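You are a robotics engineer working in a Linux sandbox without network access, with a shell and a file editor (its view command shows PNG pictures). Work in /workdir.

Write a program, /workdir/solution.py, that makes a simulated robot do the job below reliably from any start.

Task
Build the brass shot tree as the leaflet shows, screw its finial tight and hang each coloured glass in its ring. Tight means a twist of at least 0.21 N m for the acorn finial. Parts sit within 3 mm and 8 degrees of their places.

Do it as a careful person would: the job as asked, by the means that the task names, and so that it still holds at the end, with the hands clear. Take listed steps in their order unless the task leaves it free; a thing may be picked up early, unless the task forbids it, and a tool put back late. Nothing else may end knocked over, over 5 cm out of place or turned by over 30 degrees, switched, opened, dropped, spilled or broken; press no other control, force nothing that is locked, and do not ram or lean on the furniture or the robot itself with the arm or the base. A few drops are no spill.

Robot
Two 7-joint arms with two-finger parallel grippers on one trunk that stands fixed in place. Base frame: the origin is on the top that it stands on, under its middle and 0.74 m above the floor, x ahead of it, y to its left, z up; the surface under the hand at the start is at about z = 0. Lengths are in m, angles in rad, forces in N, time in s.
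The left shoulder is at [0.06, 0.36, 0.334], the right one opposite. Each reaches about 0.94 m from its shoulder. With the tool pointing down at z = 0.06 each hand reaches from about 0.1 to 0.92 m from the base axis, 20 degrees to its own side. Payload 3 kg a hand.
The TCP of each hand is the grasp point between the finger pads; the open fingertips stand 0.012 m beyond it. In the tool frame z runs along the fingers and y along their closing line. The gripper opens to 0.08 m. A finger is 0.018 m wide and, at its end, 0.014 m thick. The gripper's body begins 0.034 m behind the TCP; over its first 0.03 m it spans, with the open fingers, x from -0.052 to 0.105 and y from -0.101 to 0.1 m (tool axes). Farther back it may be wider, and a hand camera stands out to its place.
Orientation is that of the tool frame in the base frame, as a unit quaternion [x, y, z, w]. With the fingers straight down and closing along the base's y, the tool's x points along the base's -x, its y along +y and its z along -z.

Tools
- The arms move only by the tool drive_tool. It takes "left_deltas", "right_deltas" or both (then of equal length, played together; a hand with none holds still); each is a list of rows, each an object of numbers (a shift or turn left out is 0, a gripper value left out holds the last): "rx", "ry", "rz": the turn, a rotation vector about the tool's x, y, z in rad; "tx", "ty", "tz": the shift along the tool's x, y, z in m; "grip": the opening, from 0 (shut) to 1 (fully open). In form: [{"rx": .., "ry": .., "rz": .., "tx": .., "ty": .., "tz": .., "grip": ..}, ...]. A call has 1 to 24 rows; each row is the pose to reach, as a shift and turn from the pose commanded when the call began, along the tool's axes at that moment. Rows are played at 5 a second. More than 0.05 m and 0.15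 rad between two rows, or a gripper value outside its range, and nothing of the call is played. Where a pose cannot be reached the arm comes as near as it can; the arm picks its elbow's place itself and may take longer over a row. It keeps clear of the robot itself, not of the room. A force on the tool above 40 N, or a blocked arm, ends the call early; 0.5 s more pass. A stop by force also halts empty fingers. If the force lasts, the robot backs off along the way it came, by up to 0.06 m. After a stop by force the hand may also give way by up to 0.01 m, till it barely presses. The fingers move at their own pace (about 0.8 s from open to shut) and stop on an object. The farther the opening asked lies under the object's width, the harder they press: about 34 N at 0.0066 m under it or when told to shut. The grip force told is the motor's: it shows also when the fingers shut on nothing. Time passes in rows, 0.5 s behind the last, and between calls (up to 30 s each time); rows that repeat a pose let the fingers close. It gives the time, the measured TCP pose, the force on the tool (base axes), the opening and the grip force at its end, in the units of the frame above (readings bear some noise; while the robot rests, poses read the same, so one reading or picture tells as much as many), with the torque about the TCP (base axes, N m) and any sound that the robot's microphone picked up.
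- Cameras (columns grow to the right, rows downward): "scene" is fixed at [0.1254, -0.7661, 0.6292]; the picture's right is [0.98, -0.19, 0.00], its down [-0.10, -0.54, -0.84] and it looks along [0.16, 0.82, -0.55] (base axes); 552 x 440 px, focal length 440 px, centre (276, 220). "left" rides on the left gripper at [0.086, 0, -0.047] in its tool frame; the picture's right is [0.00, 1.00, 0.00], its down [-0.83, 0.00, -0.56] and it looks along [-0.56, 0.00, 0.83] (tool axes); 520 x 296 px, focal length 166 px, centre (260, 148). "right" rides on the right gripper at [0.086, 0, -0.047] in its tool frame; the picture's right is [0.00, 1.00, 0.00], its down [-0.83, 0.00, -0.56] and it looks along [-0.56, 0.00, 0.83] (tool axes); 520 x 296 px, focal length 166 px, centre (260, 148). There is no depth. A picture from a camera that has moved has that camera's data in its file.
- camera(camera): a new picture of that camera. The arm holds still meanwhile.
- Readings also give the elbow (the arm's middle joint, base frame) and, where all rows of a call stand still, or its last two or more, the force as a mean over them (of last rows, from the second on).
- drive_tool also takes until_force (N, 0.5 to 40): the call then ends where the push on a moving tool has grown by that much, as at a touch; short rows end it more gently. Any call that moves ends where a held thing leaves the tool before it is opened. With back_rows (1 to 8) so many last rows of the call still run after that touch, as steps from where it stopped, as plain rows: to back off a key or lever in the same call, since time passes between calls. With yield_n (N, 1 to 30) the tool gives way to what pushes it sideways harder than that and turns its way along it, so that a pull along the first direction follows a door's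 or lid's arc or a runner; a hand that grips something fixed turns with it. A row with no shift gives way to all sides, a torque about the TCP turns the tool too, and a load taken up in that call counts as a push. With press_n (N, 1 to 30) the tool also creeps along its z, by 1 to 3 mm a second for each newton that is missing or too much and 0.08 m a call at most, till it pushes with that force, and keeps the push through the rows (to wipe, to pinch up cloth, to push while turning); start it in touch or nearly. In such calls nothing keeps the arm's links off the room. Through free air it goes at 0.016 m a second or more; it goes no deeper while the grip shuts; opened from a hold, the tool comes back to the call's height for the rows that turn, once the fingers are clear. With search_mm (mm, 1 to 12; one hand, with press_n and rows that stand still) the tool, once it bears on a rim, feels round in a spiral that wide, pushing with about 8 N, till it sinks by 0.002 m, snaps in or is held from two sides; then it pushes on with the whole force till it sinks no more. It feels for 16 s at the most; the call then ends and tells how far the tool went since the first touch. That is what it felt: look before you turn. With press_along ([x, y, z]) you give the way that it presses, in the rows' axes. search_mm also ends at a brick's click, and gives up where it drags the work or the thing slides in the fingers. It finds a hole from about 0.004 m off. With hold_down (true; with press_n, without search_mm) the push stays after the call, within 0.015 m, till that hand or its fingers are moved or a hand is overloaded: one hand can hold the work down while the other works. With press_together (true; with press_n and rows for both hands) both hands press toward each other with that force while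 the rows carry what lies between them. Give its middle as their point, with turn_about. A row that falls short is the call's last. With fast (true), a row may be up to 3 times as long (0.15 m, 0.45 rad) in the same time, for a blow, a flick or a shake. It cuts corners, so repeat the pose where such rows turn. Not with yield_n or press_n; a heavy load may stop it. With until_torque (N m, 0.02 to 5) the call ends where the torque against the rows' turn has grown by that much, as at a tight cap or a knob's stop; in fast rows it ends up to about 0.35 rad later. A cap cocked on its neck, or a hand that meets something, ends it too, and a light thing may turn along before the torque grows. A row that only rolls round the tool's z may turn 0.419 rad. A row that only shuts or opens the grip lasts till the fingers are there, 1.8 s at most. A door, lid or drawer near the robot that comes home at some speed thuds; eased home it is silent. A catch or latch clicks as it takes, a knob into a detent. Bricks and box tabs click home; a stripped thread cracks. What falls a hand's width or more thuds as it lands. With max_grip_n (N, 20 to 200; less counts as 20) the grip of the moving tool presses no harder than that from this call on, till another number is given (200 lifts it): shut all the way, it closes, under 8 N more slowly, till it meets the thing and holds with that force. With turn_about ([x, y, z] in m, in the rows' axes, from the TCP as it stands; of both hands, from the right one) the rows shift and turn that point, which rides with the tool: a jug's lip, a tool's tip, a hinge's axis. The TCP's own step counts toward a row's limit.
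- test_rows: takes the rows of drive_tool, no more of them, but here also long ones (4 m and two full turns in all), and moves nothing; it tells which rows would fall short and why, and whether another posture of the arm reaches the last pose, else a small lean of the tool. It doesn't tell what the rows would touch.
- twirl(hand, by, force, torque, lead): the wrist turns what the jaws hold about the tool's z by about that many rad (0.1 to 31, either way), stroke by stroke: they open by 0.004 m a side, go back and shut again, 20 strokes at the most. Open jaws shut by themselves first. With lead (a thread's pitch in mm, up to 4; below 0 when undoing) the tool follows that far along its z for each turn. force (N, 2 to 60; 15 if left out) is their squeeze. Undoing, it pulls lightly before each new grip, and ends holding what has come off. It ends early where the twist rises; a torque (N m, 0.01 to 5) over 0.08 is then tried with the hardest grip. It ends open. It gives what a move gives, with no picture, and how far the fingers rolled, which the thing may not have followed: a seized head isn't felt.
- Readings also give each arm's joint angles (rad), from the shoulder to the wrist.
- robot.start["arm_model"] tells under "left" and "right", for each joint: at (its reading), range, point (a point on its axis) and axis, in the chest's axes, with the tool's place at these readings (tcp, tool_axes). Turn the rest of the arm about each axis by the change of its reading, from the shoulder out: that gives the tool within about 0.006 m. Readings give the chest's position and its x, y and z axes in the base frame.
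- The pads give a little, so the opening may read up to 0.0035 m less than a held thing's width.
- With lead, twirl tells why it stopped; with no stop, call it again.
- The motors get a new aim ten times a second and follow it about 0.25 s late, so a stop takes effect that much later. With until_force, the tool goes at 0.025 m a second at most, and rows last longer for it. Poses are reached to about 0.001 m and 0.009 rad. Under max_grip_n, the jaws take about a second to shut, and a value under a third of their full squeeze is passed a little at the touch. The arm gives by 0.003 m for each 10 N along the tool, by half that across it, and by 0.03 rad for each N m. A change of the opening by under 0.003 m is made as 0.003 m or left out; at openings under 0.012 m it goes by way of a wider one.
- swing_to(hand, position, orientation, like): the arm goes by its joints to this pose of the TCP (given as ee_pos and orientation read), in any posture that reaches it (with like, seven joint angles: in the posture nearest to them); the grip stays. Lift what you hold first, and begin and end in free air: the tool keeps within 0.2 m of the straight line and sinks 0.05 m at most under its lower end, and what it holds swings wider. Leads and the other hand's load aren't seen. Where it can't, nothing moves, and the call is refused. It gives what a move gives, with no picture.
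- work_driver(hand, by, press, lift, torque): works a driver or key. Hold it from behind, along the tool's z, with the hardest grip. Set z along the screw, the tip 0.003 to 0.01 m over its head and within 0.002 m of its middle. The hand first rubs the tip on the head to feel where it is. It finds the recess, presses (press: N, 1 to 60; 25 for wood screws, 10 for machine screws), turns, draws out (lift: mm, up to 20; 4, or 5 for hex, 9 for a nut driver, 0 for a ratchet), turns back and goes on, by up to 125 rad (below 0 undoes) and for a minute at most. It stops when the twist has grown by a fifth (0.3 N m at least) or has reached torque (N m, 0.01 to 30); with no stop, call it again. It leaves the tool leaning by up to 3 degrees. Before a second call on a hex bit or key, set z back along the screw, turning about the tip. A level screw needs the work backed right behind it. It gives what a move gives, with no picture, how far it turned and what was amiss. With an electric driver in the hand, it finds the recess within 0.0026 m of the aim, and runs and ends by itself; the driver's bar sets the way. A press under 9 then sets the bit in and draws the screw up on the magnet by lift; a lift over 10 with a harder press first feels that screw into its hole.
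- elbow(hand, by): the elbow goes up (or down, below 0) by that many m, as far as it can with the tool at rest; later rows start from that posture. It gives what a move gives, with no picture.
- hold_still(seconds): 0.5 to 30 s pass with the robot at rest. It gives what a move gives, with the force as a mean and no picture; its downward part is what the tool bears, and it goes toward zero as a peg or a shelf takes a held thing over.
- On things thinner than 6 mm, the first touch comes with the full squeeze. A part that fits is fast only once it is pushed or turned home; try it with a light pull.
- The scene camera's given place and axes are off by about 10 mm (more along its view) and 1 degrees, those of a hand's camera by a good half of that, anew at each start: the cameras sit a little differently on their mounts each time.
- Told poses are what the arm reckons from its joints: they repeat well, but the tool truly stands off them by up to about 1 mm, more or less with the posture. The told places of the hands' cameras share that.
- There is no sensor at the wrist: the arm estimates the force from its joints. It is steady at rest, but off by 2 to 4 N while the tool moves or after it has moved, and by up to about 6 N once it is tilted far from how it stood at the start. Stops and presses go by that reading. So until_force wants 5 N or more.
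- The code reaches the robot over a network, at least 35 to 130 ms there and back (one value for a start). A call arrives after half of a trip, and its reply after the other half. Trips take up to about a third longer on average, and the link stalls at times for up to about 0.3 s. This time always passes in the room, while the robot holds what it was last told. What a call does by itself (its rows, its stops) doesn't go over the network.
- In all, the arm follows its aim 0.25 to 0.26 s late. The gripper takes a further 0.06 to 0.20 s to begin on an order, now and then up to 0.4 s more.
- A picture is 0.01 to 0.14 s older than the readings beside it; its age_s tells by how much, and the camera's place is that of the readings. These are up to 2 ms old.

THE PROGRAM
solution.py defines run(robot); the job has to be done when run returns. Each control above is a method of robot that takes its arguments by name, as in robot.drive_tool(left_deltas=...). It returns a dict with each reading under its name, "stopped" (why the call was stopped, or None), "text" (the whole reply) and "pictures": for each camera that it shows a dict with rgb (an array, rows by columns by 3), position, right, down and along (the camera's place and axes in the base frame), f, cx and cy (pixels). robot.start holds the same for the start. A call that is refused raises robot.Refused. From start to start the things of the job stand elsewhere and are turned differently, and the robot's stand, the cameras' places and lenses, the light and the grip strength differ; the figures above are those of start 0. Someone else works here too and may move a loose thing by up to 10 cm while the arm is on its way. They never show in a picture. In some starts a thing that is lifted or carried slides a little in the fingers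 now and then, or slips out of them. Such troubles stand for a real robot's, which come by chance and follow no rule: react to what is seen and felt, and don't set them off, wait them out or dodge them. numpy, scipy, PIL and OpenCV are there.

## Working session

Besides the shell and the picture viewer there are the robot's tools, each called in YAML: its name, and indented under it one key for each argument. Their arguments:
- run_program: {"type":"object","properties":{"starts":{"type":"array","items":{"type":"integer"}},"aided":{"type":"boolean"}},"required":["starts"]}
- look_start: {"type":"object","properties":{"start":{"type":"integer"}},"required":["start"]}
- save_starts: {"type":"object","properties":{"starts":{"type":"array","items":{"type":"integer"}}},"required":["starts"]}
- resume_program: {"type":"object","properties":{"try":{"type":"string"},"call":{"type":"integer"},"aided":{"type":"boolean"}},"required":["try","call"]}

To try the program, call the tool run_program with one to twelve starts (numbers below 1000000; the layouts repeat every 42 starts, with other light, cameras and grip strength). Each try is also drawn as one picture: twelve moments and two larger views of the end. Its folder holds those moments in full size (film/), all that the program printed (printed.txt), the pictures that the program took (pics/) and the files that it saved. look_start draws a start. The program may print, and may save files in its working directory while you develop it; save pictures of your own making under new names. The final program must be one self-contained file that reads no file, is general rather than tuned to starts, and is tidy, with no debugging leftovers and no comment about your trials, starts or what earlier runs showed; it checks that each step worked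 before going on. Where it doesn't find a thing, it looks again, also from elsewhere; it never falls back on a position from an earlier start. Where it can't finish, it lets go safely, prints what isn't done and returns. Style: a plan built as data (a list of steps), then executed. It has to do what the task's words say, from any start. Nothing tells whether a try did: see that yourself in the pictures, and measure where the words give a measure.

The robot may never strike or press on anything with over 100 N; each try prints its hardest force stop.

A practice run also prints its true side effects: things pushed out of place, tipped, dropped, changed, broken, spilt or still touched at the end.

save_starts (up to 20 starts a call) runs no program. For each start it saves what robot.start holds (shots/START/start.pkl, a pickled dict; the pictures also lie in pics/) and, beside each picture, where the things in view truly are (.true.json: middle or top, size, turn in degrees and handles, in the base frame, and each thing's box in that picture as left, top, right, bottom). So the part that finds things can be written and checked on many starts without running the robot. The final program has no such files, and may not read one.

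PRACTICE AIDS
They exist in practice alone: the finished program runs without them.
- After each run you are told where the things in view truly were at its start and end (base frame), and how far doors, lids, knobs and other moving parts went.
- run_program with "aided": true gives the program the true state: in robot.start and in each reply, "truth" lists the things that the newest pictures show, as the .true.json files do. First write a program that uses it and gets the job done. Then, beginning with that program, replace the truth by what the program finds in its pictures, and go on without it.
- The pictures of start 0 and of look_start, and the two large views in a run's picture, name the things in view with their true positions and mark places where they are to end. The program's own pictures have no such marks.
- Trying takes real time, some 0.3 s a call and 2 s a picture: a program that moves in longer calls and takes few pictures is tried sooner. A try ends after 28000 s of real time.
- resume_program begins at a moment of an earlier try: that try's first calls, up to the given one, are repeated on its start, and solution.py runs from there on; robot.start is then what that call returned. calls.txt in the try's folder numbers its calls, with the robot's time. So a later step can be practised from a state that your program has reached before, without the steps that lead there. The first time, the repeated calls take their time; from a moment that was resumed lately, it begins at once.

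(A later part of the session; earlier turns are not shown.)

```bash
cd /workdir/dev; cat src/f*
```

```text
# ------------------------------------------------------ the edges of the things

BORES = {'hub': 0.0059, 'sleeve': 0.0066}


def cylinder(radius, low, high, bore=0.):
    return [(bore, low), (radius, low), (radius, high), (bore, high)]


def lathes(kind):
    """The round pieces of a thing: each a closed section (radius, height) and its place along x."""
    if kind == 'stand':
        return [(cylinder(DISC_RADIUS, 0., DISC_TOP - 5e-4), 0.), (cylinder(0.0132, COLLAR_TOP - 0.003, COLLAR_TOP), 0.),
                (cylinder(STUD_RADIUS - 2e-4, STUD_FOOT, STUD_TOP - 2e-4), 0.)]
    thing = Thing(kind, None)
    bore = BORES.get(thing.shape, 0.)
    pieces = [([(bore, thing.profile[0, 1]), *thing.profile, (bore, thing.height)], 0.)]
    if kind == 'finial':
        pieces += [(cylinder(0.0038, 0., 1e-4), 0.)]
    if kind in REACH:
        pieces += [(cylinder(RING_OUT, 0., PLATE, RING_IN), side * REACH[kind]) for side in (1, -1)]
    return pieces


def straight_edges(kind):
    """Each as its two ends and the normals of the two faces that meet in it."""
    if kind in REACH:
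        return [([end * 0.016, side * BAR_HALF, z], [end * (REACH[kind] - RING_OUT - 0.002), side * BAR_HALF, z],
                 [0., side, 0.], [0., 0., np.sign(z - PLATE / 2)])
                for end, side, z in product((1, -1), (1, -1), (0., PLATE))]
    edges = []
    for angle in rad(np.arange(0, 360, 60)) if kind == 'stand' else ():
        corner, face = HEX_CORNER * heading(angle), heading(angle + rad(30))
        edges += [(corner + 0.07 * UP, corner + HEX_TOP * UP, face, heading(angle - rad(30))),
                  (corner + HEX_TOP * UP, HEX_CORNER * heading(angle + rad(60)) + HEX_TOP * UP, face, face + UP / 2)]
    return edges


@lru_cache(None)
def edge_table(kind, step):
    """Points on edges (place, direction, two normals, sharpness) and on round flanks."""
    edges, flanks = [], []
    for section, x in lathes(kind):
        section = np.array(section)
        along = np.roll(section, -1, 0) - section
        normals = unit(along[:, ::-1] * [1, -1])
        for (radius, z), before, after, length in zip(section, np.roll(normals, 1, 0), normals, along):
            if radius > 0.002 and before[0] * after[1] - before[1] * after[0] > 0:
                n = int(np.clip(2 * np.pi * radius / step, 12, 72))
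                edges += [[*(radius * out + [x, 0., z]), *np.cross(UP, out), *(before[0] * out + before[1] * UP),
                           *(after[0] * out + after[1] * UP), before @ after < 0.8]
                          for out in heading(np.arange(n) * 2 * np.pi / n)]
            if after[0] > 0.2 and length[1] > 0.0015 + 0.003 * (x != 0):
                n = int(np.linalg.norm(length) / step) + 1
                flanks += [[x, *((radius, z) + length * (k + 0.5) / n), *after, side]
                           for k in range(n) for side in (1, -1)]
    for a, b, first, second in straight_edges(kind):
        n = int(np.clip(np.linalg.norm(np.subtract(b, a)) / step, 4, 20))
        edges += [[*point, *unit(np.subtract(b, a)), *first, *second, True]
                  for point in np.linspace(a, b, 2 * n + 1)[1::2]]
    return np.array(edges, np.float32), np.array(flanks, np.float32)


def outline(kind, eyes, step):
    """For each eye, in the thing's frame: edge points, their directions and which of them face it."""
    edges, flanks = edge_table(kind, step)
    eyes = eyes.astype(np.float32)
    first, second = (eyes @ n.T > (n * edges[:, :3]).sum(1) for n in (edges[:, 6:9], edges[:, 9:12]))
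    shown = np.where(edges[:, 12] > 0, first | second, first ^ second)
    x, radius, z, out, up, side = flanks.T
    to_x, to_y = eyes[:, :1] - x, eyes[:, 1:2]
    cosine = (radius - up / out * (eyes[:, 2:] - z)) / (np.hypot(to_x, to_y) + 1e-9)
    angle = np.arctan2(to_y, to_x) + side * np.arccos(cosine.clip(-1, 1))
    c, s = np.cos(angle), np.sin(angle)
    every = (len(eyes), len(edges), 3)
    return (np.concatenate([np.broadcast_to(edges[:, :3], every),
                            np.stack([x + radius * c, radius * s, z + 0 * c], -1)], 1),
            np.concatenate([np.broadcast_to(edges[:, 3:6], every), np.stack([-up * c, -up * s, out + 0 * c], -1)], 1),
            np.concatenate([shown, np.abs(cosine) < 0.97], 1))


def hidden_by(thing, points, eye, margin):
    """Which points the thing, grown by a margin, hides from an eye."""
    points, eye = thing.pose.local(points), thing.pose.local(eye)
    ray = eye - points
    levels = np.r_[thing.profile[:, 1] - 2e-4, thing.profile[:, 1] + 2e-4, thing.height - 7e-4, 7e-4, 5e-4, PLATE - 5e-4]
    nearest = -(points[:, :2] * ray[:, :2]).sum(1) / ((ray[:, :2] ** 2).sum(1) + 1e-12)
    share = np.column_stack([nearest, (levels - points[:, 2:]) / (ray[:, 2:] + 1e-12)])
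    share = share.clip(0.001 / np.linalg.norm(ray, axis=1, keepdims=True), 1)
    x, y, z = np.moveaxis(points[:, None] + share[..., None] * ray[:, None], -1, 0)
    hit = (np.hypot(x, y) < thing.radius_at(z) + margin) & (abs(z - thing.height / 2) < thing.height / 2 + margin)
    if thing.kind in REACH:
        reach = REACH[thing.kind]
        ring = abs(np.hypot(abs(x) - reach, y) - (RING_OUT + RING_IN) / 2) < (RING_OUT - RING_IN) / 2 + margin
        bar = (abs(x) < reach - RING_IN - 0.001) & (abs(y) < BAR_HALF + margin)
        hit |= (ring | bar) & (abs(z - PLATE / 2) < PLATE / 2 + margin)
    return hit.any(1)


def hidden_by_balls(balls, points, eye):
    ray, centre = points - eye, balls[:, :3] - eye
    length = np.linalg.norm(ray, axis=1, keepdims=True)
    along = ray / length @ centre.T
    return (((centre ** 2).sum(1) - along ** 2 < balls[:, 3] ** 2) & (along > 0) & (along < length)).any(1)


# ------------------------------------------------------------------- pictures

FINGER = [[(x, y, z) for x in (-0.009, 0.009) for y, z in section] for section in (
    [(0.0003, 0.0105), (0.0135, 0.0105), (0.016, -0.012), (0.0003, -0.012)],
    [(0.004, -0.008), (0.015, 0.), (0.04, -0.04), (0.015, -0.04)])]


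class View:
    """A picture from a hand's camera."""

    def __init__(self, hand, picture, bodies):
        self.hand, self.tool, self.gap, self.bodies = hand, hand.pose, hand.gap, bodies
        axes = np.column_stack([picture['right'], picture['down'], picture['along']])
        self.told = Pose(np.array(picture['position']), turn(rotvec(axes)))
        self.f, self.centre = picture['f'], np.array([picture['cx'], picture['cy']]) - 0.5
        self.rgb = np.asarray(picture['rgb'], np.float32)
        self.settle(np.zeros(6))

    def settle(self, error):
        """Works out where the camera stood, and which pixels the fingers leave open."""
        self.error, self.camera = error, self.told @ self.hand.mount @ nudge(error * POSTURE)
        mask = np.zeros(self.rgb.shape[:2], np.uint8)
        mask[1:-1, 1:-1] = 1
        for piece, side in product(FINGER, (1, -1)):
            corners = self.project(self.tool.carry((np.array(piece) + [0., self.gap / 2, 0.]) * [1, side, 1]))
            cv2.fillConvexPoly(mask, cv2.convexHull(np.rint(corners).astype(np.int32)), 0)
        self.open = cv2.erode(mask, np.ones((3, 3))) > 0

    def pixels(self, local):
        return self.centre + self.f * local[..., :2] / np.maximum(local[..., 2:], 1e-3)

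    def project(self, points):
        return self.pixels(self.camera.local(points))

    def lookup(self, image, pixels):
        """An image's values at pixels, and which of these lie in the picture and beside the fingers."""
        height, width = image.shape[:2]
        index = (pixels[..., 1] + 0.5).clip(0, height - 1).astype(int) * width \
            + (pixels[..., 0] + 0.5).clip(0, width - 1).astype(int)
        return image.reshape(height * width, *image.shape[2:])[index], self.open.ravel()[index]

    @cached_property
    def tint(self):
        """Lightness, redness and yellowness against the table, as logarithms."""
        ratio = np.log((cv2.GaussianBlur(self.rgb, (0, 0), 0.7) + 8) / (self.hand.table_colour + 8))
        return (ratio @ np.array([[1 / 3, 1, 0], [1 / 3, -1, 1], [1 / 3, 0, -1]])).astype(np.float32)

    @cached_property
    def slopes(self):
        """How lightness and colour change along the columns and the rows."""
        mixed = self.rgb / self.hand.table_colour @ np.array([[1 / 3, 2, 0], [1 / 3, -2, 2], [1 / 3, 0, -2]])
        mixed = cv2.GaussianBlur(mixed.astype(np.float32), (0, 0), 0.6)
        return [cv2.Scharr(mixed, -1, *order, scale=1 / 32) for order in ((1, 0), (0, 1))]

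    @cached_property
    def lines(self):
        """The direction across the edge at each pixel, as a doubled angle; fine and coarse."""
        x, y = self.slopes
        xx, xy, yy = (x * x).sum(2), (x * y).sum(2), (y * y).sum(2)
        fine = np.dstack([xx - yy, 2 * xy]) / (xx + yy + 0.045 ** 2)[..., None]
        return fine, cv2.GaussianBlur(fine, (0, 0), 1.5)

    def across(self, points, directions):
        """Unit normals, in the picture, of edges given in the camera's frame."""
        run = directions[..., :2] * points[..., 2:] - points[..., :2] * directions[..., 2:]
        return run[..., ::-1] * [1, -1] / (np.linalg.norm(run, axis=-1, keepdims=True) + 1e-12)

    def agreement(self, kind, p, R, step=0.006, coarse=False):
        """For many poses of a thing: the summed agreement of its edges with the picture, and their number."""
        camera = self.camera
        p, R = camera.local(p).astype(np.float32), (R.transpose(0, 2, 1) @ camera.R).astype(np.float32)
        points, directions, shown = outline(kind, -(R @ p[..., None])[..., 0], step)
        points, directions = points @ R + p[:, None], directions @ R
        x, y = np.moveaxis(self.across(points, directions), -1, 0)
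        line, seen = self.lookup(self.lines[coarse], self.pixels(points))
        shown = shown & seen
        return (shown * (line[..., 0] * (x * x - y * y) + line[..., 1] * 2 * x * y)).sum(1), shown.sum(1)

    def edges(self, thing, others, step=0.003):
        """A thing's edge points that are in sight, in its own frame, with their pixels and normals."""
        camera = self.camera
        points, directions, shown = (a[0] for a in outline(thing.kind, thing.pose.local(camera.p)[None], step))
        world = thing.pose.carry(points)
        shown = shown & self.lookup(self.open, self.project(world))[1] & ~hidden_by(thing, world, camera.p, -4e-4)
        shown &= ~hidden_by_balls(self.bodies, world, camera.p)
        for other in others:
            shown &= ~hidden_by(other, world, camera.p, 0.001)
        local = camera.local(world[shown])
        return points[shown], self.pixels(local), self.across(local, directions[shown] @ thing.pose.R.T @ camera.R)

    def nearest_edges(self, pixels, normals, reach):
        """How far along each normal the picture has an edge, and how clear that is."""
        offsets = np.arange(-reach - 0.5, reach + 0.6, 0.5)
        if not len(pixels):
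            return np.zeros(0), np.zeros(0)
        line = (pixels[:, None] + offsets[:, None] * normals[:, None]).astype(np.float32)
        x, y = (cv2.remap(slope, line, None, cv2.INTER_CUBIC) for slope in self.slopes)
        nx, ny = normals.T[..., None, None]
        strength, skew = np.linalg.norm(x * nx + y * ny, axis=2), np.linalg.norm(y * nx - x * ny, axis=2)
        before, here, after = strength[:, :-2], strength[:, 1:-1], strength[:, 2:]
        clarity = (here ** 2 - 2 * skew[:, 1:-1] ** 2) / (here ** 2 + 0.05 ** 2) * (here >= before) * (here > after)
        best = np.arange(len(pixels)), (clarity * here ** 0.3 * np.exp(-(offsets[1:-1] / reach) ** 2)).argmax(1)
        shift = 0.25 * (before - after)[best] / np.minimum((before + after - 2 * here)[best], -1e-9)
        return offsets[1:-1][best[1]] + shift.clip(-0.25, 0.25), clarity[best].clip(0, None)


# -------------------------------------------------------------------- fitting

ON_TABLE = np.array([0.01, 0.01, 0., 0., 0., 0.15])      # spreads: shifts along three axes, turns about them
MOUNT = np.array([0.005, 0.005, 0.01, 0.012, 0.012, 0.012])
POSTURE = np.array([5e-4, 5e-4, 5e-4, 7e-4, 7e-4, 7e-4])


def nudge(x):
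    return Pose(x[:3], turn(x[3:]))


def evidence(view, thing, others, reach):
    """A thing's edge points, what a shift of each does in pixels, how far off each lies, and its weight."""
    points, pixels, normals = view.edges(thing, others)
    offsets, clarity = view.nearest_edges(pixels, normals, reach)
    points, camera = thing.pose.carry(points), view.camera
    scale = view.f / camera.local(points)[:, 2:]
    pulls = scale * np.column_stack([normals, -((pixels - view.centre) * normals).sum(1) / view.f]) @ camera.R.T
    return points, pulls, offsets, 3 * clarity * (clarity > 0.3) * np.minimum(1, 0.0012 * scale[:, 0])


def leverage(frame, points, pulls):
    return np.hstack([pulls @ frame.R, np.cross(points - frame.p, pulls) @ frame.R])


def best_step(J, offsets, weights, x, reach):
    """A least-squares step, in units of the spreads, that gives little weight to stray edges."""
    step = np.zeros(len(x))
    for scale in reach * np.array([1., 0.5, 0.35, 0.35]):
        weighted = J.T * weights / (1 + ((offsets - J @ step) / scale) ** 2)
        step = np.linalg.solve(weighted @ J + np.eye(len(x)), weighted @ offsets - x)
    return step


def fit(thing, views, others, spread=ON_TABLE, frame=None, reaches=(3, 2, 1.5, 1.5)):
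    """The thing where its edges lie best on the pictures'; it moves along a frame's axes."""
    frame = frame or Pose(thing.pose.p)
    rest, x = frame.inverse() @ thing.pose, np.zeros(6)
    for reach in reaches:
        points, pulls, offsets, weights = map(np.concatenate, zip(*(evidence(v, thing, others, reach) for v in views)))
        x += best_step(leverage(frame, points, pulls) * spread, offsets, weights, x, reach)
        thing = replace(thing, pose=frame @ nudge(x * spread) @ rest)
    return thing


def support(thing, views, others):
    """The share of a thing's edges in sight that the pictures show, and the number of these."""
    found = [view.nearest_edges(*view.edges(thing, others)[1:], 1.5) for view in views]
    offsets, clarity = map(np.concatenate, zip(*found))
    return (np.minimum(clarity / 0.5, 1) / (1 + (offsets / 1.1) ** 4)).sum() / (len(offsets) + 3), len(offsets)


def calibrate(stand, views, reaches, below=np.inf):
    """Fits the stand's place, the cameras' mounts and each picture's own small error together."""
    hands = list(dict.fromkeys(view.hand for view in views))
    for reach in reaches:
        x = np.concatenate([np.zeros(6), *(np.r_[h.mount.p, rotvec(h.mount.R)] / MOUNT for h in hands),
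                            *(view.error for view in views)])
        rows = []
        for k, view in enumerate(views):
            points, pulls, offsets, weights = evidence(view, stand, [], reach)
            J = np.zeros((len(points), len(x) // 6, 6))
            J[:, 0] = leverage(stand.pose, points, pulls) * ON_TABLE
            J[:, 1 + hands.index(view.hand)] = -leverage(view.camera, points, pulls) * MOUNT
            J[:, 1 + len(hands) + k] = -leverage(view.camera, points, pulls) * POSTURE
            rows.append((J.reshape(-1, len(x)), offsets, weights * (points[:, 2] < below)))
        x = (x + best_step(*map(np.concatenate, zip(*rows)), x, reach)).reshape(-1, 6)
        stand.pose = stand.pose @ nudge(x[0] * ON_TABLE)
        for hand, mount in zip(hands, x[1:]):
            hand.mount = nudge(mount * MOUNT)
        for view, error in zip(views, x[1 + len(hands):]):
            view.settle(error)


def table_colour(views):
    points = np.stack(np.meshgrid(np.arange(0.15, 0.5, 0.01), np.arange(-0.3, 0.45, 0.01), [0.]), -1).reshape(-1, 3)
    samples = (view.lookup(view.rgb, view.project(points)) for view in views)
    return np.median(np.concatenate([colour[seen] for colour, seen in samples]), 0)


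# -------------------------------------------------------------------- finding

FIELD = np.array([[-0.08, -0.56], [0.66, 0.72]])     # the corners of the stretch of table that is searched
SIGNS = {                                            # by lightness, redness and yellowness against the table
    'stand': lambda light, red, yellow: (light < -0.3) & (yellow < -0.13) & (red > -0.25),
    'brass': lambda light, red, yellow: (yellow > 0.11) & (abs(red) < 0.17),
    'sleeve': lambda light, red, yellow: (light < -0.8) & (abs(red) < 0.16) & (abs(yellow + 0.05) < 0.22),
    'green glass': lambda light, red, yellow: (red < -0.15) & (yellow > 0.06),
    'orange glass': lambda light, red, yellow: (red > 0.24) & (yellow > 0.12),
    'blue glass': lambda light, red, yellow: (yellow < -0.36) & (red < -0.03),
    'paper': lambda light, red, yellow: (light > -0.5) & (red < -0.04) & (abs(yellow + 0.16) < 0.09)}


def raster(corners, step):
    x, y = (np.arange(low, high, step) for low, high in np.transpose(corners))
    return np.stack(np.meshgrid(x, y, [0.], indexing='ij'), -1)[:, :, 0]


def colour_share(kind, views, points):
    """In what share of the pictures each point has a kind's colour."""
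    sign, hits, looks = SIGNS.get(kind, SIGNS['brass']), 0, 0
    for view in views:
        tint, seen = view.lookup(view.tint, view.project(points))
        hits, looks = hits + (seen & sign(*np.moveaxis(tint, -1, 0))), looks + seen
    return hits / np.maximum(looks, min(len(views), 1 + len(views) // 5))


def peaks(image, places, radius, least, most):
    top = (image == ndimage.maximum_filter(image, 2 * radius + 1)) & (image > least)
    return places[top][np.argsort(-image[top])[:most]]


def find_stand(views):
    """Roughly: a dark disc with bare table round it."""
    places = raster(FIELD, 0.006)
    share = colour_share('stand', views, places + DISC_TOP * UP)
    radius = np.hypot(*np.mgrid[-19:20, -19:20]) * 0.006
    inside, around = radius < 0.07, abs(radius - 0.1) < 0.015
    found = peaks(ndimage.correlate(share, inside / inside.sum() - around / around.sum()), places, 10, 0.3, 1)
    return Thing('stand', standing(found[0])) if len(found) else None


def best_of(thing, views, turns, reach, step, coarse=True):
    """The thing shifted on a raster and turned about the upright so that it agrees best with the pictures."""
    shifts = raster([[-reach] * 2, [reach + step / 2] * 2], step).reshape(-1, 3)
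    spins = turn(np.outer(turns, UP))
    p = (thing.middle + spins @ (thing.pose.p - thing.middle) + shifts[:, None]).reshape(-1, 3)
    R = np.tile(spins @ thing.pose.R, (len(shifts), 1, 1))
    sums, counts = np.sum([view.agreement(thing.kind, p, R, coarse=coarse) for view in views], 0)
    best = (sums / (counts + 0.3 * counts.max() + 1)).argmax()
    return replace(thing, pose=Pose(p[best], R[best]))


def nearest_views(views, point, most):
    seeing = [view for view in views if view.lookup(view.open, view.project(point))[1]]
    return sorted(seeing, key=lambda view: np.linalg.norm(view.camera.p - point))[:most]


def in_sight(thing, view, others):
    """The share of a thing's edges, of those that face a camera, that nothing hides."""
    facing = outline(thing.kind, thing.pose.local(view.camera.p)[None], 0.003)[2].sum()
    return len(view.edges(thing, others)[0]) / facing


def likeness(thing, views, others):
    """How well edges and colour speak for a thing being where it is thought; None if it is out of sight."""
    edges, count = support(thing, views, others)
    levels = np.array([0.25, 0.5, 0.75]) * thing.height
    points = thing.pose.carry(np.concatenate([circle(0.7 * thing.radius_at(z), z) for z in levels]))
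    colour = colour_share(thing.kind, views, points).mean()
    return edges * min(1., 0.35 + 1.3 * colour) if count >= 15 else None


def candidates(kind, views, others, corners=FIELD, fallen=False, most=8):
    """Places in a stretch of table where a kind of thing seems to be, the likeliest first."""
    thing, places, found = Thing(kind, None), raster(corners, 0.003), []
    if fallen:
        heights = [thing.profile[:, 0].mean()]
    else:
        heights = np.array([0.15, 0.5, 0.85]) * thing.height
    stand = next((other for other in others if other.kind == 'stand'), None)
    if stand:
        places[..., 2] = DISC_TOP * (apart(places, stand.pose.p) < DISC_RADIUS)
    share = np.mean([colour_share(kind, views, places + z * UP) for z in heights], 0)
    for other in others:
        if other.pose.p[2] < 0.03:
            share[apart(places, other.middle) < (0.02 if other is stand else other.profile[:, 0].max() + 0.004)] = 0
    for place in peaks(ndimage.gaussian_filter(share, thing.profile[:, 0].max() / 0.006), places, 4, 0.17, most):
        near = nearest_views(views, place + 0.01 * UP, 6)
        if not near:
            continue
        thing.pose = (lying(thing, place, 0.) if fallen else standing(place)).shifted(place[2] * UP)
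        if fallen:
            guess = best_of(thing, near, rad(np.arange(0, 360, 15)), 0.009, 0.003)
        elif kind in REACH:
            hub = best_of(Thing('hub', thing.pose), near, [0.], 0.012, 0.002)
            guess = best_of(Thing(kind, hub.pose), near, rad(np.arange(0, 180, 1.5)), 0., 1.)
        else:
            guess = best_of(thing, near, [0.], 0.012, 0.002)
        guess = fit(guess, near, others)
        found.append((likeness(guess, near, others) or 0., guess))
    return sorted(found, key=lambda entry: -entry[0])


def find_leaflets(views):
    """Balls over the leaflets, which lean back from a sharp edge of paper on the table."""
    places = raster([[0.36, -1.], [0.78, 1.]], 0.005)
    paper = ndimage.uniform_filter(colour_share('paper', views, places), (3, 11))
    behind = ndimage.uniform_filter1d(paper, 16, 0, origin=-8)
    edge = np.minimum(np.roll(paper, -2, 0) - np.roll(paper, 2, 0), behind + 0.1)[2:-16]
    front, sharp = places[2 + edge.argmax(0), 0, 0], ndimage.binary_opening(edge.max(0) > 0.3, np.ones(8))
    if not sharp.any():
        return np.zeros((0, 4))
    y = places[0, :, 1]
    front = np.interp(y, y[sharp], ndimage.median_filter(front[sharp], 15))
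    feet = np.column_stack([front, y, 0 * y])[ndimage.binary_closing(sharp, np.ones(20))][1::5]
    face = feet[:, None] + np.outer(np.linspace(0, 0.29, 12), [0.5, 0., 0.866]) + [0.017, 0., -0.01]
    return padded(face.reshape(-1, 3), 0.023)


def wooden(view):
    return (np.abs(view.tint) < [0.25, 0.06, 0.08]).all(2)


def bare_pixels(view):
    """Where a picture shows a stretch of bare table, or any wide and even surface."""
    x, y = (cv2.GaussianBlur(slope, (0, 0), 0.8) for slope in view.slopes)
    slope = np.sqrt((x * x + y * y).sum(2))
    even = ndimage.binary_opening(slope < max(0.016, 2.4 * np.percentile(slope, 30)), np.ones((2, 2)))
    labels = ndimage.label(even)[0]
    size = np.bincount(labels.ravel(), 1 + 7 * wooden(view).ravel())
    return ndimage.binary_dilation(even & (size[labels] > 4000))


def find_clutter(views, things, fixed):
    """Balls over what else stands about, as high as the pictures leave it possible; and spots of open table."""
    places = raster(FIELD, 0.01)[:, :, None] + np.outer(np.arange(0.005, 0.16, 0.01), UP)
    foot = places[:, :, 0]
    free, looks = np.zeros((2, *places.shape[:3]))
    table, shown = np.zeros((2, *foot.shape[:2]))
    for view in views:
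        pixels = view.project(places)
        bare, seen = view.lookup(bare_pixels(view), pixels)
        free, looks = free + (bare & seen), looks + seen
        table += (bare & seen)[..., 0] & view.lookup(wooden(view), pixels[:, :, 0])[0]
        shown += seen[..., 0] & ~hidden_by_balls(view.bodies, foot.reshape(-1, 3), view.camera.p).reshape(shown.shape)
    ours = cKDTree(np.concatenate([thing.balls()[:, :2] for thing in things])).query(foot[..., :2])[0] < 0.026
    known = ours | (shown < 2)
    for *centre, radius in fixed[fixed[:, 2] < 0.1]:
        known |= apart(foot, centre) < radius + 0.025
    solid = np.logical_and.accumulate((free <= looks // 8)[..., 1:], 2) & ~known[..., None]
    solid[..., :7] |= solid[..., 3:4]
    solid = ndimage.binary_dilation(solid & solid[..., 2:3])
    spots = ndimage.binary_erosion(ours | (table >= 2), iterations=4)
    return padded(places[:, :, 1:][solid & ~ndimage.binary_erosion(solid)], 0.008), foot[::2, ::2][spots[::2, ::2]]


def hexagon_yaw(stand, views):
    """The bearing of a corner of the post, from the directions of the edges round its top."""
    patch = raster([[-0.009] * 2, [0.009] * 2], 0.0002)
    inside, total = apart(patch, UP) < 0.0085, 0
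    for view in views:
        if apart(view.camera.p, stand.pose.p) < 0.01:
            pixels = view.project(patch + at_height(stand.pose.p, HEX_TOP)).astype(np.float32)
            image = cv2.GaussianBlur(np.log(cv2.remap(view.rgb, pixels, None, cv2.INTER_CUBIC).clip(0) + 10), (0, 0), 1.5)
            x, y = np.gradient(image @ np.array([1., 0., -0.5]))
            slope = x + 1j * y
            total += (inside * slope ** 6 / (abs(slope) ** 4 + 1e-12) / (abs(slope) ** 2 + 0.05 ** 2)).sum()
    return np.angle(-total) / 6
```

```bash
cd /workdir/dev; cat src/i_* src/j_*
```

```text
# ------------------------------------------------------------------- the eyes

OUTLOOKS = {  # x, y, and the hand's yaw and tilt in degrees
    'right': [(0.42, -0.44, 0, -25), (0.52, -0.17, 30, -34), (0.38, 0.08, 70, -20), (0.22, -0.1, 130, -15)],
    'left': [(0.42, 0.46, 0, -25), (0.52, 0.2, -30, -34), (0.33, -0.2, -70, -20), (0.22, 0.14, -130, -15)]}
PARTS = (*COLOURS, *COLOURS, 'sleeve', 'sleeve', *REACH, 'finial')
LENS = np.array([0.086, 0., -0.047])
IN_HAND = np.array([0.002, 0.0004, 0.002, 0.01, 0.04, 0.05])
ON_TREE = np.array([0.0015, 0.0015, 0.0015, 0.012, 0.012, 0.05])
AT_STUD = np.array([0.003, 0.003, 0.0007, 0.002, 0.002, 0.])


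class Eyes:
    """Keeps what the bench knows in step with what the hands' cameras show."""

    def __init__(self, bench):
        self.bench = bench
        self.dice = np.random.default_rng(0)

    def look(self, hand):
        bench, picture = self.bench, hand.call('camera', camera=hand.name)['pictures'][hand.name]
        return View(hand, picture, np.concatenate([bench.trunk, bench.leaflets, bench.other(hand).balls()]))

    def look_from(self, ways, hands):
        """A picture from the best of some outlooks, in a list that is empty if none can be reached."""
        way = self.bench.best(ways, self.bench.besides(), 0.08, [hand for hand in hands if not hand.thing])
        if not way:
            return []
        self.bench.enter(way)
        if way.hand.gap < 0.07:
            way.hand.jaws(0.08)
        if way.goal.p[2] < SAFE_Z - 0.02:
            way.hand.move(way.goal)
        return [self.look(way.hand)]

    def tour(self, stray=0.):
        """Pictures of the whole table; with stray, from somewhere else than usual."""
        views = []
        for hand in self.bench.hands[::-1]:
            for x, y, yaw, tilt in OUTLOOKS[hand.name]:
                dx, dy, spin = stray * self.dice.uniform(-1, 1, 3) * [0.05, 0.1, 30]
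                pose = Pose(np.array([min(x + dx, 0.52), y + dy, SAFE_Z - 0.01]), tool_axes(rad(yaw + spin), rad(tilt)))
                views += self.look_from([Way(pose)], [hand])
        return views

    def look_round(self, point, count=3):
        """Pictures down onto a point from several sides."""
        views, first = [], self.dice.uniform(0, 2 * np.pi)
        for side in first + np.arange(count) * 2 * np.pi / count:
            ways = [Way(Pose(at_height(point + reach * heading(side) - R @ LENS, SAFE_Z - 0.01), R), 100 * (0.13 - reach))
                    for R in (tool_axes(yaw, rad(-20)) for yaw in YAWS[::2]) for reach in (0.13, 0.06)]
            views += views and self.look_from(ways, [views[-1].hand]) or self.look_from(ways, self.bench.hands)
        return views

    def look_at_post(self):
        """Close pictures of the post's top: from straight above, for its hexagon, and as a held part meets it."""
        views, foot = [], self.bench.stand.pose.p
        for hand, side in product(self.bench.hands, (-80, 0, 80)):
            ways = []
            for stray in range(-40, 41, 20):
                R = tool_axes(bearing(foot - hand.chain.shoulder) + rad(side + stray), rad(-8 if side else 0))
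                p = at_height(foot, 0.283) - R @ LENS if side else at_height(foot, 0.245)
                ways.append(Way(Pose(p, R), abs(stray) / 20))
            views += self.look_from(ways, [hand])
        return views

    def survey(self, stray):
        """Finds the stand, sets the cameras right on it, and finds the parts and what stands about."""
        bench = self.bench
        bench.things = []
        views = self.tour(stray)
        for hand in bench.hands:
            hand.table_colour = table_colour([view for view in views if view.hand is hand])
        stand = bench.stand = find_stand(views)
        if not stand:
            raise Trouble('the stand was not seen')
        calibrate(stand, views, (10, 8, 6, 3, 2), below=0.02)
        calibrate(stand, views, (4, 3, 2, 1.5))
        stand.placed, bench.things, bench.leaflets = True, [stand], find_leaflets(views)
        if len(bench.leaflets):
            bench.wall = np.median(bench.leaflets[bench.leaflets[:, 2] < 0, 0]) + 0.19
        for view in views:
            view.bodies = np.concatenate([view.bodies, bench.leaflets])
        close = self.look_at_post()
        views += close
        calibrate(stand, views, (6, 4, 3, 2), below=0.06)
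        stand.pose = standing(stand.pose.p, hexagon_yaw(stand, close))
        calibrate(stand, views, (5, 4, 3, 2, 2, 1.5, 1.5))
        if support(stand, close, [])[0] < 0.55:
            raise Trouble('the stand was not seen clearly')
        for kind in dict.fromkeys(PARTS):
            found = candidates(kind, views, bench.besides(), fallen=kind == 'finial')
            found = [thing for score, thing in found if score > 0.45]
            for _ in range(PARTS.count(kind)):
                found = [thing for thing in found if all(apart(thing.middle, t.middle) > 0.018 for t in bench.besides())]
                bench.things.append(found[0] if found else Thing(kind, standing(stand.pose.p), lost=True))
        for thing in bench.things:
            if thing.lost and not self.pick_out(thing, views, FIELD, 0.5):
                self.search(thing)
        bench.clutter, bench.spots = find_clutter(views, bench.things, np.concatenate([bench.trunk, bench.leaflets]))

    def confirm(self, thing, views, spread=ON_TABLE, least=0.4):
        """Whether a thing is about where it is thought to be; if so, its pose is set right."""
        others = self.bench.besides(thing)
        guess = fit(thing, views, others, spread, reaches=(5, 3, 2, 1.5, 1.5))
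        if (likeness(guess, views, others) or 0.) < least:
            return False
        thing.pose, thing.lost = guess.pose, False
        return True

    def check_neighbours(self, view, point):
        """Marks as lost the loose things near a point whose places show no trace of them."""
        for thing in self.bench.besides(view.hand.thing):
            if thing.loose and 0.01 < apart(thing.middle, point) < 0.2:
                others = self.bench.besides(thing)
                if in_sight(thing, view, others) > 0.8:
                    thing.lost = (likeness(fit(thing, [view], others), [view], others) or 1.) < 0.2

    def pick_out(self, thing, views, corners, least):
        """Looks for a lost thing, standing or fallen, in a stretch of table."""
        corners = np.clip(corners, *FIELD)
        others = self.bench.besides(thing)
        found = [entry for fallen in (False, True)[:1 + (thing.shape in LYING_TILT)]
                 for entry in candidates(thing.kind, views, others, corners, fallen, most=5)]
        score, best = max(found, key=lambda entry: entry[0], default=(0., None))
        if score > least:
            thing.pose, thing.lost = best.pose, False
        return not thing.lost

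    def search(self, thing):
        """Looks for a lost thing round where it was, then all over the table."""
        if thing is self.bench.stand:
            return self.find_tree()
        last = thing.middle
        views = self.look_round(last)
        if thing.placed and self.confirm(thing, views, ON_TREE):
            return
        thing.placed = False
        if self.pick_out(thing, views, [last[:2] - 0.2, last[:2] + 0.2], 0.55):
            return
        for least in (0.52, 0.42):
            views += self.tour(1.)
            if self.pick_out(thing, views, FIELD, least):
                return
        raise Trouble(f'the {thing.kind} was not found')

    def find_tree(self):
        """Finds the stand anew, with all that is on it."""
        bench, stand = self.bench, self.bench.stand
        parts = [thing for thing in bench.besides(stand) if thing.placed]
        views = self.look_round(stand.pose.p, 4)
        found = find_stand(views)
        if not found:
            raise Trouble('the stand was not found')
        found = fit(found, views, [], reaches=(8, 6, 4, 3, 2, 1.5))
        shift = Pose(found.pose.p - stand.pose.p)
        if parts:
            arm = next(thing for thing in parts if thing.kind == 'long arm')
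            guess = best_of(replace(arm, pose=shift @ arm.pose), views, rad(np.arange(-90, 90, 1.)), 0., 1.)
            shift = guess.pose @ arm.pose.inverse()
        for thing in [stand] + parts:
            thing.pose = shift @ thing.pose
        stand.lost = False
        if not parts:
            stand.pose = standing(stand.pose.p, hexagon_yaw(stand, self.look_at_post()))

    def check_grip(self, view):
        """Measures how the held thing sits in the fingers."""
        hand, thing, tool = view.hand, view.hand.thing, view.tool
        others = self.bench.besides(thing)
        slides = np.array([(x, 0., z, 0., pitch, 0.) for x, z in raster([[-0.006] * 2, [0.007] * 2], 0.0015)[..., :2].reshape(-1, 2)
                           for pitch in rad([-8, -4, 0, 4, 8])])
        poses = [tool @ nudge(slide) @ hand.grip for slide in slides]
        sums, counts = view.agreement(thing.kind, np.array([p.p for p in poses]), np.array([p.R for p in poses]), coarse=True)
        starts = thing, replace(thing, pose=poses[(sums / (counts + 0.3 * counts.max() + 1)).argmax()])
        fits = [fit(start, [view], others, IN_HAND, tool, (4, 3, 2, 1.5, 1.5)) for start in starts]
        scores = [support(guess, [view], others)[0] - 0.04 * k for k, guess in enumerate(fits)]
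        if max(scores) > 0.3:
            thing.pose = fits[np.argmax(scores)].pose
            hand.grip = tool.inverse() @ thing.pose
        return max(scores) > 0.3

    def sight(self, step, view):
        """A step's place as one picture shows it, so that the errors of arm and camera drop out."""
        bench = self.bench
        base = next(thing for thing in bench.things if thing.kind == step.on)
        others = bench.besides(base)
        if base is bench.stand:
            guess = fit(base, [view], others, AT_STUD, Pose(at_height(base.pose.p, STUD_TOP)), (4, 3, 2, 1.5, 1.5))
        else:
            guess = fit(best_of(base, [view], rad(np.arange(-6, 6.1, 0.5)), 0., 1.), [view], others, ON_TREE)
        if support(guess, [view], others)[0] < 0.35:
            bench.stand.lost = True
            raise Trouble(f'the {base.kind} is not where it was')
        if base is not bench.stand:
            base.pose = guess.pose
            return step.place([guess])
        return standing(guess.pose.carry(HEX_TOP * UP), base.yaw + rad(step.degrees), step.z)


# -------------------------------------------------------------------- the job

@dataclass(frozen=True)
class Step:
    action: str                    # the method of Job that does it
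    kind: str = ''                 # the part
    on: str = 'stand'              # what carries it, and the part's place in the frame of that
    x: float = 0.
    z: float = 0.
    degrees: float = 0.

    def __str__(self):
        return f'{self.action} the {self.kind or "parts"}'

    def place(self, things):
        base = next(thing for thing in things if thing.kind == self.on)
        point = base.pose.carry(np.array([self.x, 0., self.z]))
        return standing(point, base.yaw + rad(self.degrees), point[2])


PLAN = [
    Step('find'),
    Step('lay_out'),
    Step('thread', 'long arm', z=0.058),
    Step('thread', 'sleeve', z=0.076),
    Step('thread', 'medium arm', z=0.122, degrees=60),
    Step('thread', 'sleeve', z=0.140),
    Step('thread', 'short arm', z=0.186, degrees=120),
    Step('set_on', 'finial', z=0.2115),
    Step('tighten', 'finial', z=0.204),
    *(Step('hang', colour, on=arm, x=side * REACH[arm], z=PLATE - GLASS_STEP)
      for colour, arm in zip(COLOURS, REACH) for side in (1, -1)),
    Step('inspect'),
]
MOUNTS = [step for step in PLAN if step.action in ('thread', 'set_on', 'hang')]
TRIES = 7
TWISTS = rad([0, 0, 4, -4, 8, -8, 13, -13])     # tried in turn where a hub doesn't take the hexagon
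TORQUE, PITCH = 0.28, 1.25         # N m for the finial, with a margin; mm a turn


class Job:
    def __init__(self, robot):
        self.bench = Bench(robot)
        self.eyes = Eyes(self.bench)
        self.parts = {}            # the thing that each step has used
        self.attempt = 0

    def carry_out(self, step):
        for self.attempt in range(TRIES):
            try:
                self.recover()
                return getattr(self, step.action)(step)
            except Trouble as trouble:
                print(f'{step}: {trouble}')
        raise Trouble(f'could not {step}')

    def recover(self):
        for hand in self.bench.hands:
            hand.rise()
        for thing in self.bench.things:
            if thing.lost:
                self.eyes.search(thing)

    def let_go(self):
        """Puts down what is held and takes the hands clear."""
        for hand in self.bench.hands:
            for move in [self.put_aside] * 2 + [self.bench.park] * 2:
                try:
                    if hand.thing or move == self.bench.park:
                        move(hand)
                except Trouble as trouble:
                    print(f'letting go: {trouble}')

    # making room

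    def find(self, step):
        self.eyes.survey(stray=float(self.attempt > 0))

    def stages(self, stand):
        """Yields each step still to be done, with the tree as it will then be."""
        tree = [stand] + [thing for thing in self.bench.besides(self.bench.stand) if thing.placed]
        for step in MOUNTS:
            if step not in self.parts or not self.parts[step].placed:
                yield step, tree
                tree = tree + [Thing(step.kind, step.place(tree))]

    def spares(self):
        """The loose things, in the order in which they are used: the nearest to the post first."""
        loose = [thing for thing in self.bench.things if thing.loose and all(hand.thing is not thing for hand in self.bench.hands)]
        return sorted(loose, key=lambda thing: apart(thing.middle, self.bench.stand.pose.p))

    def in_the_way(self, stand):
        """The loose things that the growing tree would touch or shut in."""
        spares, found = self.spares(), []
        for count, (step, tree) in enumerate(self.stages(stand)):
            thing = next(thing for thing in spares if thing.kind == step.kind)
            spares.remove(thing)
            coming = [part for part in tree if not part.placed]
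            if count and coming and apart(thing.middle, stand.pose.p) < 0.25 + REACH.get(thing.kind, 0.):
                distance = cKDTree(np.concatenate([part.balls() for part in coming])[:, :3]).query(thing.balls()[:, :3])[0]
                way = self.bench.best(grasps(thing), tree, OPENING[thing.shape])
                if distance.min() < 0.016 or not way or way.cost > 22:
                    found.append(thing)
        return found

    def lay_out(self, step):
        """Chooses along which corners of the post's hexagon the long arm is to lie."""
        bench = self.bench

        def effort(stand):
            total = 30 * len(self.in_the_way(stand))
            for mount, tree in self.stages(stand):
                thing = Thing(mount.kind, mount.place(tree))
                if bench.space([]).load_room(thing.pose.p[None], thing.pose.R[None], thing.skin)[0] < 0.008:
                    total += 1000
                if thing.shape in ('hub', 'glass'):
                    usual = sorted({way.note: way for way in grasps(thing) if not way.out}.values(), key=lambda way: way.cost)
                    ways = ((grasp, bench.way_on(mount, thing, tree, hand, grip_on(thing, grasp.goal)))
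                            for grasp in usual[:12] for hand in bench.hands)
                    total += min((grasp.cost + way.cost for grasp, way in islice((pair for pair in ways if pair[1]), 2)), default=500)
            return total

        bench.stand.pose = min((replace(bench.stand, pose=pose) for pose in spun(bench.stand.pose, rad([0, 60, 120]))), key=effort).pose

    def set_aside(self, thing, depth=0):
        rest = thing.pose
        self.put_aside(self.take(thing, lambda hand, grip: self.bench.way_aside(thing, rest, hand, grip), depth + 1))

    def put_aside(self, hand):
        thing = hand.thing
        way = self.bench.way_aside(thing, hand.rest, hand, hand.grip)
        if not way:
            raise Trouble(f'there is no room to put the {thing.kind} down')
        self.bench.enter(way)
        view = self.eyes.look(hand)
        self.eyes.check_grip(view)
        self.eyes.check_neighbours(view, way.note.p)
        goal = way.note @ hand.grip.inverse()
        hand.move(goal.shifted(0.025 * UP))
        if hand.feel(goal, step=0.002) > 0.006:
            raise Trouble(f'the {thing.kind} met something on its way down')
        hand.release()
        thing.pose = way.note
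        hand.move(goal.shifted(0.07 * UP))
        thing.lost = not self.eyes.confirm(thing, [self.eyes.look(hand)])
        self.recover()

    # taking a part

    def take(self, thing, put, depth=0):
        """Picks a thing up so that put() has a way on; first moves it or its neighbours if need be."""
        bench = self.bench
        for _ in range(3):
            way = bench.choose(thing, bench.besides(thing), put)[0]
            if way:
                self.grasp(thing, way)
                return way.hand
            blockers = bench.blockers(thing) or [thing] * (depth == 0)
            if depth > 2 or not blockers:
                break
            for other in blockers:
                self.set_aside(other, depth)
        raise Trouble(f'there is no way to take the {thing.kind}')

    def grasp(self, thing, way):
        hand, eyes = way.hand, self.eyes
        hold = thing.pose.inverse() @ way.goal

        def aim(view):
            if not eyes.confirm(thing, [view]):
                thing.lost = True
                raise Trouble(f'the {thing.kind} is not where it was')
            return thing.pose @ hold

        self.bench.enter(way)
        hand.jaws(OPENING[thing.shape])
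        shifts = list(way.out[::-1]) or [0.07 * UP]
        hand.move(way.goal.shifted(shifts[0] + 0.05 * UP * bool(way.out)))
        view = eyes.look(hand)
        goal = aim(view)
        eyes.check_neighbours(view, thing.middle)
        if any(other.lost for other in self.bench.things):
            raise Trouble('a neighbour has been moved')
        for shift in shifts[:len(way.out)] + [0 * UP]:
            short = hand.feel(goal.shifted(shift), step=0.005)
            if short > 0.004:
                thing.lost = True
                raise Trouble(f'the hand met something on its way to the {thing.kind}')
            hand.trail += [hand.pose] * bool(shift.any())
        hand.settle(aim(eyes.look(hand)))
        grip = grip_on(thing, hand.pose)
        hand.jaws(0.)
        width = 2 * thing.radius_at(grip.inverse().p[2])
        if not -0.005 < hand.gap - width < 0.003:
            hand.jaws(OPENING[thing.shape])
            thing.lost = True
            raise Trouble(f'the fingers did not close on the {thing.kind}')
        hand.thing, hand.grip, hand.rest = thing, grip, thing.pose
        if not way.out:
            hand.move(hand.pose.shifted(0.02 * UP), step=0.011)
        hand.rise()

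    # putting it on the tree

    def fetch(self, step):
        """A hand with a step's part in it."""
        bench = self.bench
        for hand in bench.hands:
            if hand.thing is self.parts.get(step, hand):
                return hand
            if hand.thing:
                self.put_aside(hand)
        for thing in self.in_the_way(bench.stand):
            self.set_aside(thing)
        thing = self.parts[step] = next(thing for thing in self.spares() if thing.kind == step.kind)
        return self.take(thing, lambda hand, grip: bench.way_on(step, thing, bench.besides(thing), hand, grip))

    def bring(self, step, hand):
        """Swings a held part over its place; plans again where it has slid in the fingers."""
        bench, thing = self.bench, hand.thing
        for _ in range(3):
            planned = hand.grip
            way = bench.way_on(step, thing, bench.besides(thing), hand, planned)
            if not way:
                break
            bench.enter(way)
            view = self.eyes.look(hand)
            self.eyes.sight(step, view)
            if not self.eyes.check_grip(view):
                break
            slide = planned.inverse() @ hand.grip
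            if np.linalg.norm(slide.p) < 0.004 and np.linalg.norm(rotvec(slide.R)) < rad(5):
                return way
        self.put_aside(hand)
        raise Trouble(f'the {thing.kind} sat badly in the fingers')

    def line_up(self, step, hand, pose, twist):
        """Brings a held part in line with its place, a little above its mouth; gives the place as it is seen."""
        for _ in range(4):
            hand.move(pose @ hand.grip.inverse())
            view = self.eyes.look(hand)
            place = self.eyes.sight(step, view)
            self.eyes.check_grip(view)
            yaw = bearing(pose.R[:, 0])
            if step.kind in REACH:
                yaw += wrap(bearing(place.R[:, 0]) + twist - yaw, np.pi)
            pose = standing(place.p, yaw, pose.p[2])
            if apart(hand.thing.pose.p, pose.p) < 0.002 and np.linalg.norm(rotvec(pose.R.T @ hand.thing.pose.R)) < rad(3):
                break
        hand.settle(pose @ hand.grip.inverse())
        return pose

    def mount(self, step, mouth, enough, push=0.):
        """Lowers a part into its place from over a mouth; it has to get down to a height that is enough."""
        if step in self.parts and self.parts[step].placed:
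            return
        hand = self.fetch(step)
        thing, way = hand.thing, self.bring(step, hand)
        pose = way.note.at_height(mouth + 0.012)
        try:
            for twist in TWISTS[:None if step.kind in REACH else 4]:
                pose = self.line_up(step, hand, pose, twist)
                hand.feel(pose.at_height(mouth + 0.003) @ hand.grip.inverse())
                hand.feel(pose.at_height(way.note.p[2] - push) @ hand.grip.inverse(), step=0.0025)
                if thing.pose.p[2] < max(enough, way.note.p[2] + 0.0015):
                    break
                print(f'{step}: it stopped at a height of {thing.pose.p[2]:.4f}')
                hand.move(hand.pose.shifted((pose.p[2] - thing.pose.p[2]) * UP), step=0.01)
            else:
                raise Trouble(f'the {thing.kind} does not go on')
            hand.release()
            hand.move(hand.pose.shifted(0.045 * UP), step=0.015)
        finally:
            if hand.thing is not thing:
                thing.pose = standing(step.place(self.bench.things).p, bearing(pose.R[:, 0]), step.place(self.bench.things).p[2])
                thing.placed = thing.lost = True
        if not self.eyes.confirm(thing, [self.eyes.look(hand)], ON_TREE):
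            raise Trouble(f'the {thing.kind} is not seen in its place')

    def thread(self, step):
        self.mount(step, STUD_TOP, HEX_TOP - 0.006)

    def set_on(self, step):
        self.mount(step, STUD_TOP - 0.003, step.z + 0.002, push=0.002)

    def hang(self, step):
        height = step.place(self.bench.things).p[2]
        self.mount(step, height + GLASS_STEP, height + 0.004)

    def tighten(self, step):
        bench = self.bench
        cap = next(mount for mount in MOUNTS if mount.kind == step.kind)
        self.set_on(cap)
        finial = self.parts[cap]
        top = at_height(bench.stand.pose.p, finial.pose.p[2] + 0.015)
        way = bench.best([Way(Pose(top, tool_axes(yaw))) for yaw in YAWS], [], OPENING['finial'])
        if not way:
            raise Trouble('no hand reaches the finial')
        hand = way.hand
        bench.enter(way)
        hand.jaws(OPENING['finial'])
        hand.move(way.goal.shifted(0.03 * UP))
        view = self.eyes.look(hand)
        if not self.eyes.confirm(finial, [view], ON_TREE):
            finial.lost = True
            raise Trouble('the finial is not on the post')
        goal = Pose(at_height(self.eyes.sight(step, view).p, max(top[2], step.z + 0.015)), way.goal.R)
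        hand.feel(goal)
        hand.settle(goal)
        try:
            for _ in range(5):
                if 'torque' in (hand.call('twirl', hand=hand.name, by=31., force=15., torque=TORQUE, lead=PITCH)['stopped'] or ''):
                    break
                if hand.pose.p[2] < step.z + 0.0135:
                    hand.move(hand.pose.at_height(step.z + 0.016))
            check = hand.call('twirl', hand=hand.name, by=3., force=30., torque=TORQUE)
        finally:
            hand.jaws(OPENING['finial'])
        hand.move(hand.pose.shifted(0.025 * UP))
        finial.pose = step.place(bench.things)
        if not self.eyes.confirm(finial, [self.eyes.look(hand)], ON_TREE) or finial.pose.p[2] > step.z + 0.003:
            raise Trouble('the finial is not down')
        if 'torque' not in (check['stopped'] or ''):
            raise Trouble('the finial is not tight')

    def inspect(self, step):
        """Looks the tree over; a glass that isn't in its ring is hung again."""
        for mount in MOUNTS:
            getattr(self, mount.action)(mount)
        views = self.eyes.look_round(self.bench.stand.pose.p, 4)
        for thing in self.parts.values():
            thing.lost = thing.shape == 'glass' and not self.eyes.confirm(thing, views, ON_TREE)
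        if any(thing.lost for thing in self.parts.values()):
            raise Trouble('a glass is not seen in its ring')


def run(robot):
    job, steps = Job(robot), list(PLAN)
    try:
        while steps:
            job.carry_out(steps[0])
            steps.pop(0)
    except Trouble as trouble:
        print(f'Stopped: {trouble}. Not done: {", ".join(map(str, steps))}.')
    finally:
        job.let_go()
    if not steps:
        print('The tree is built, its finial is tight and the six glasses hang in their rings.')
```

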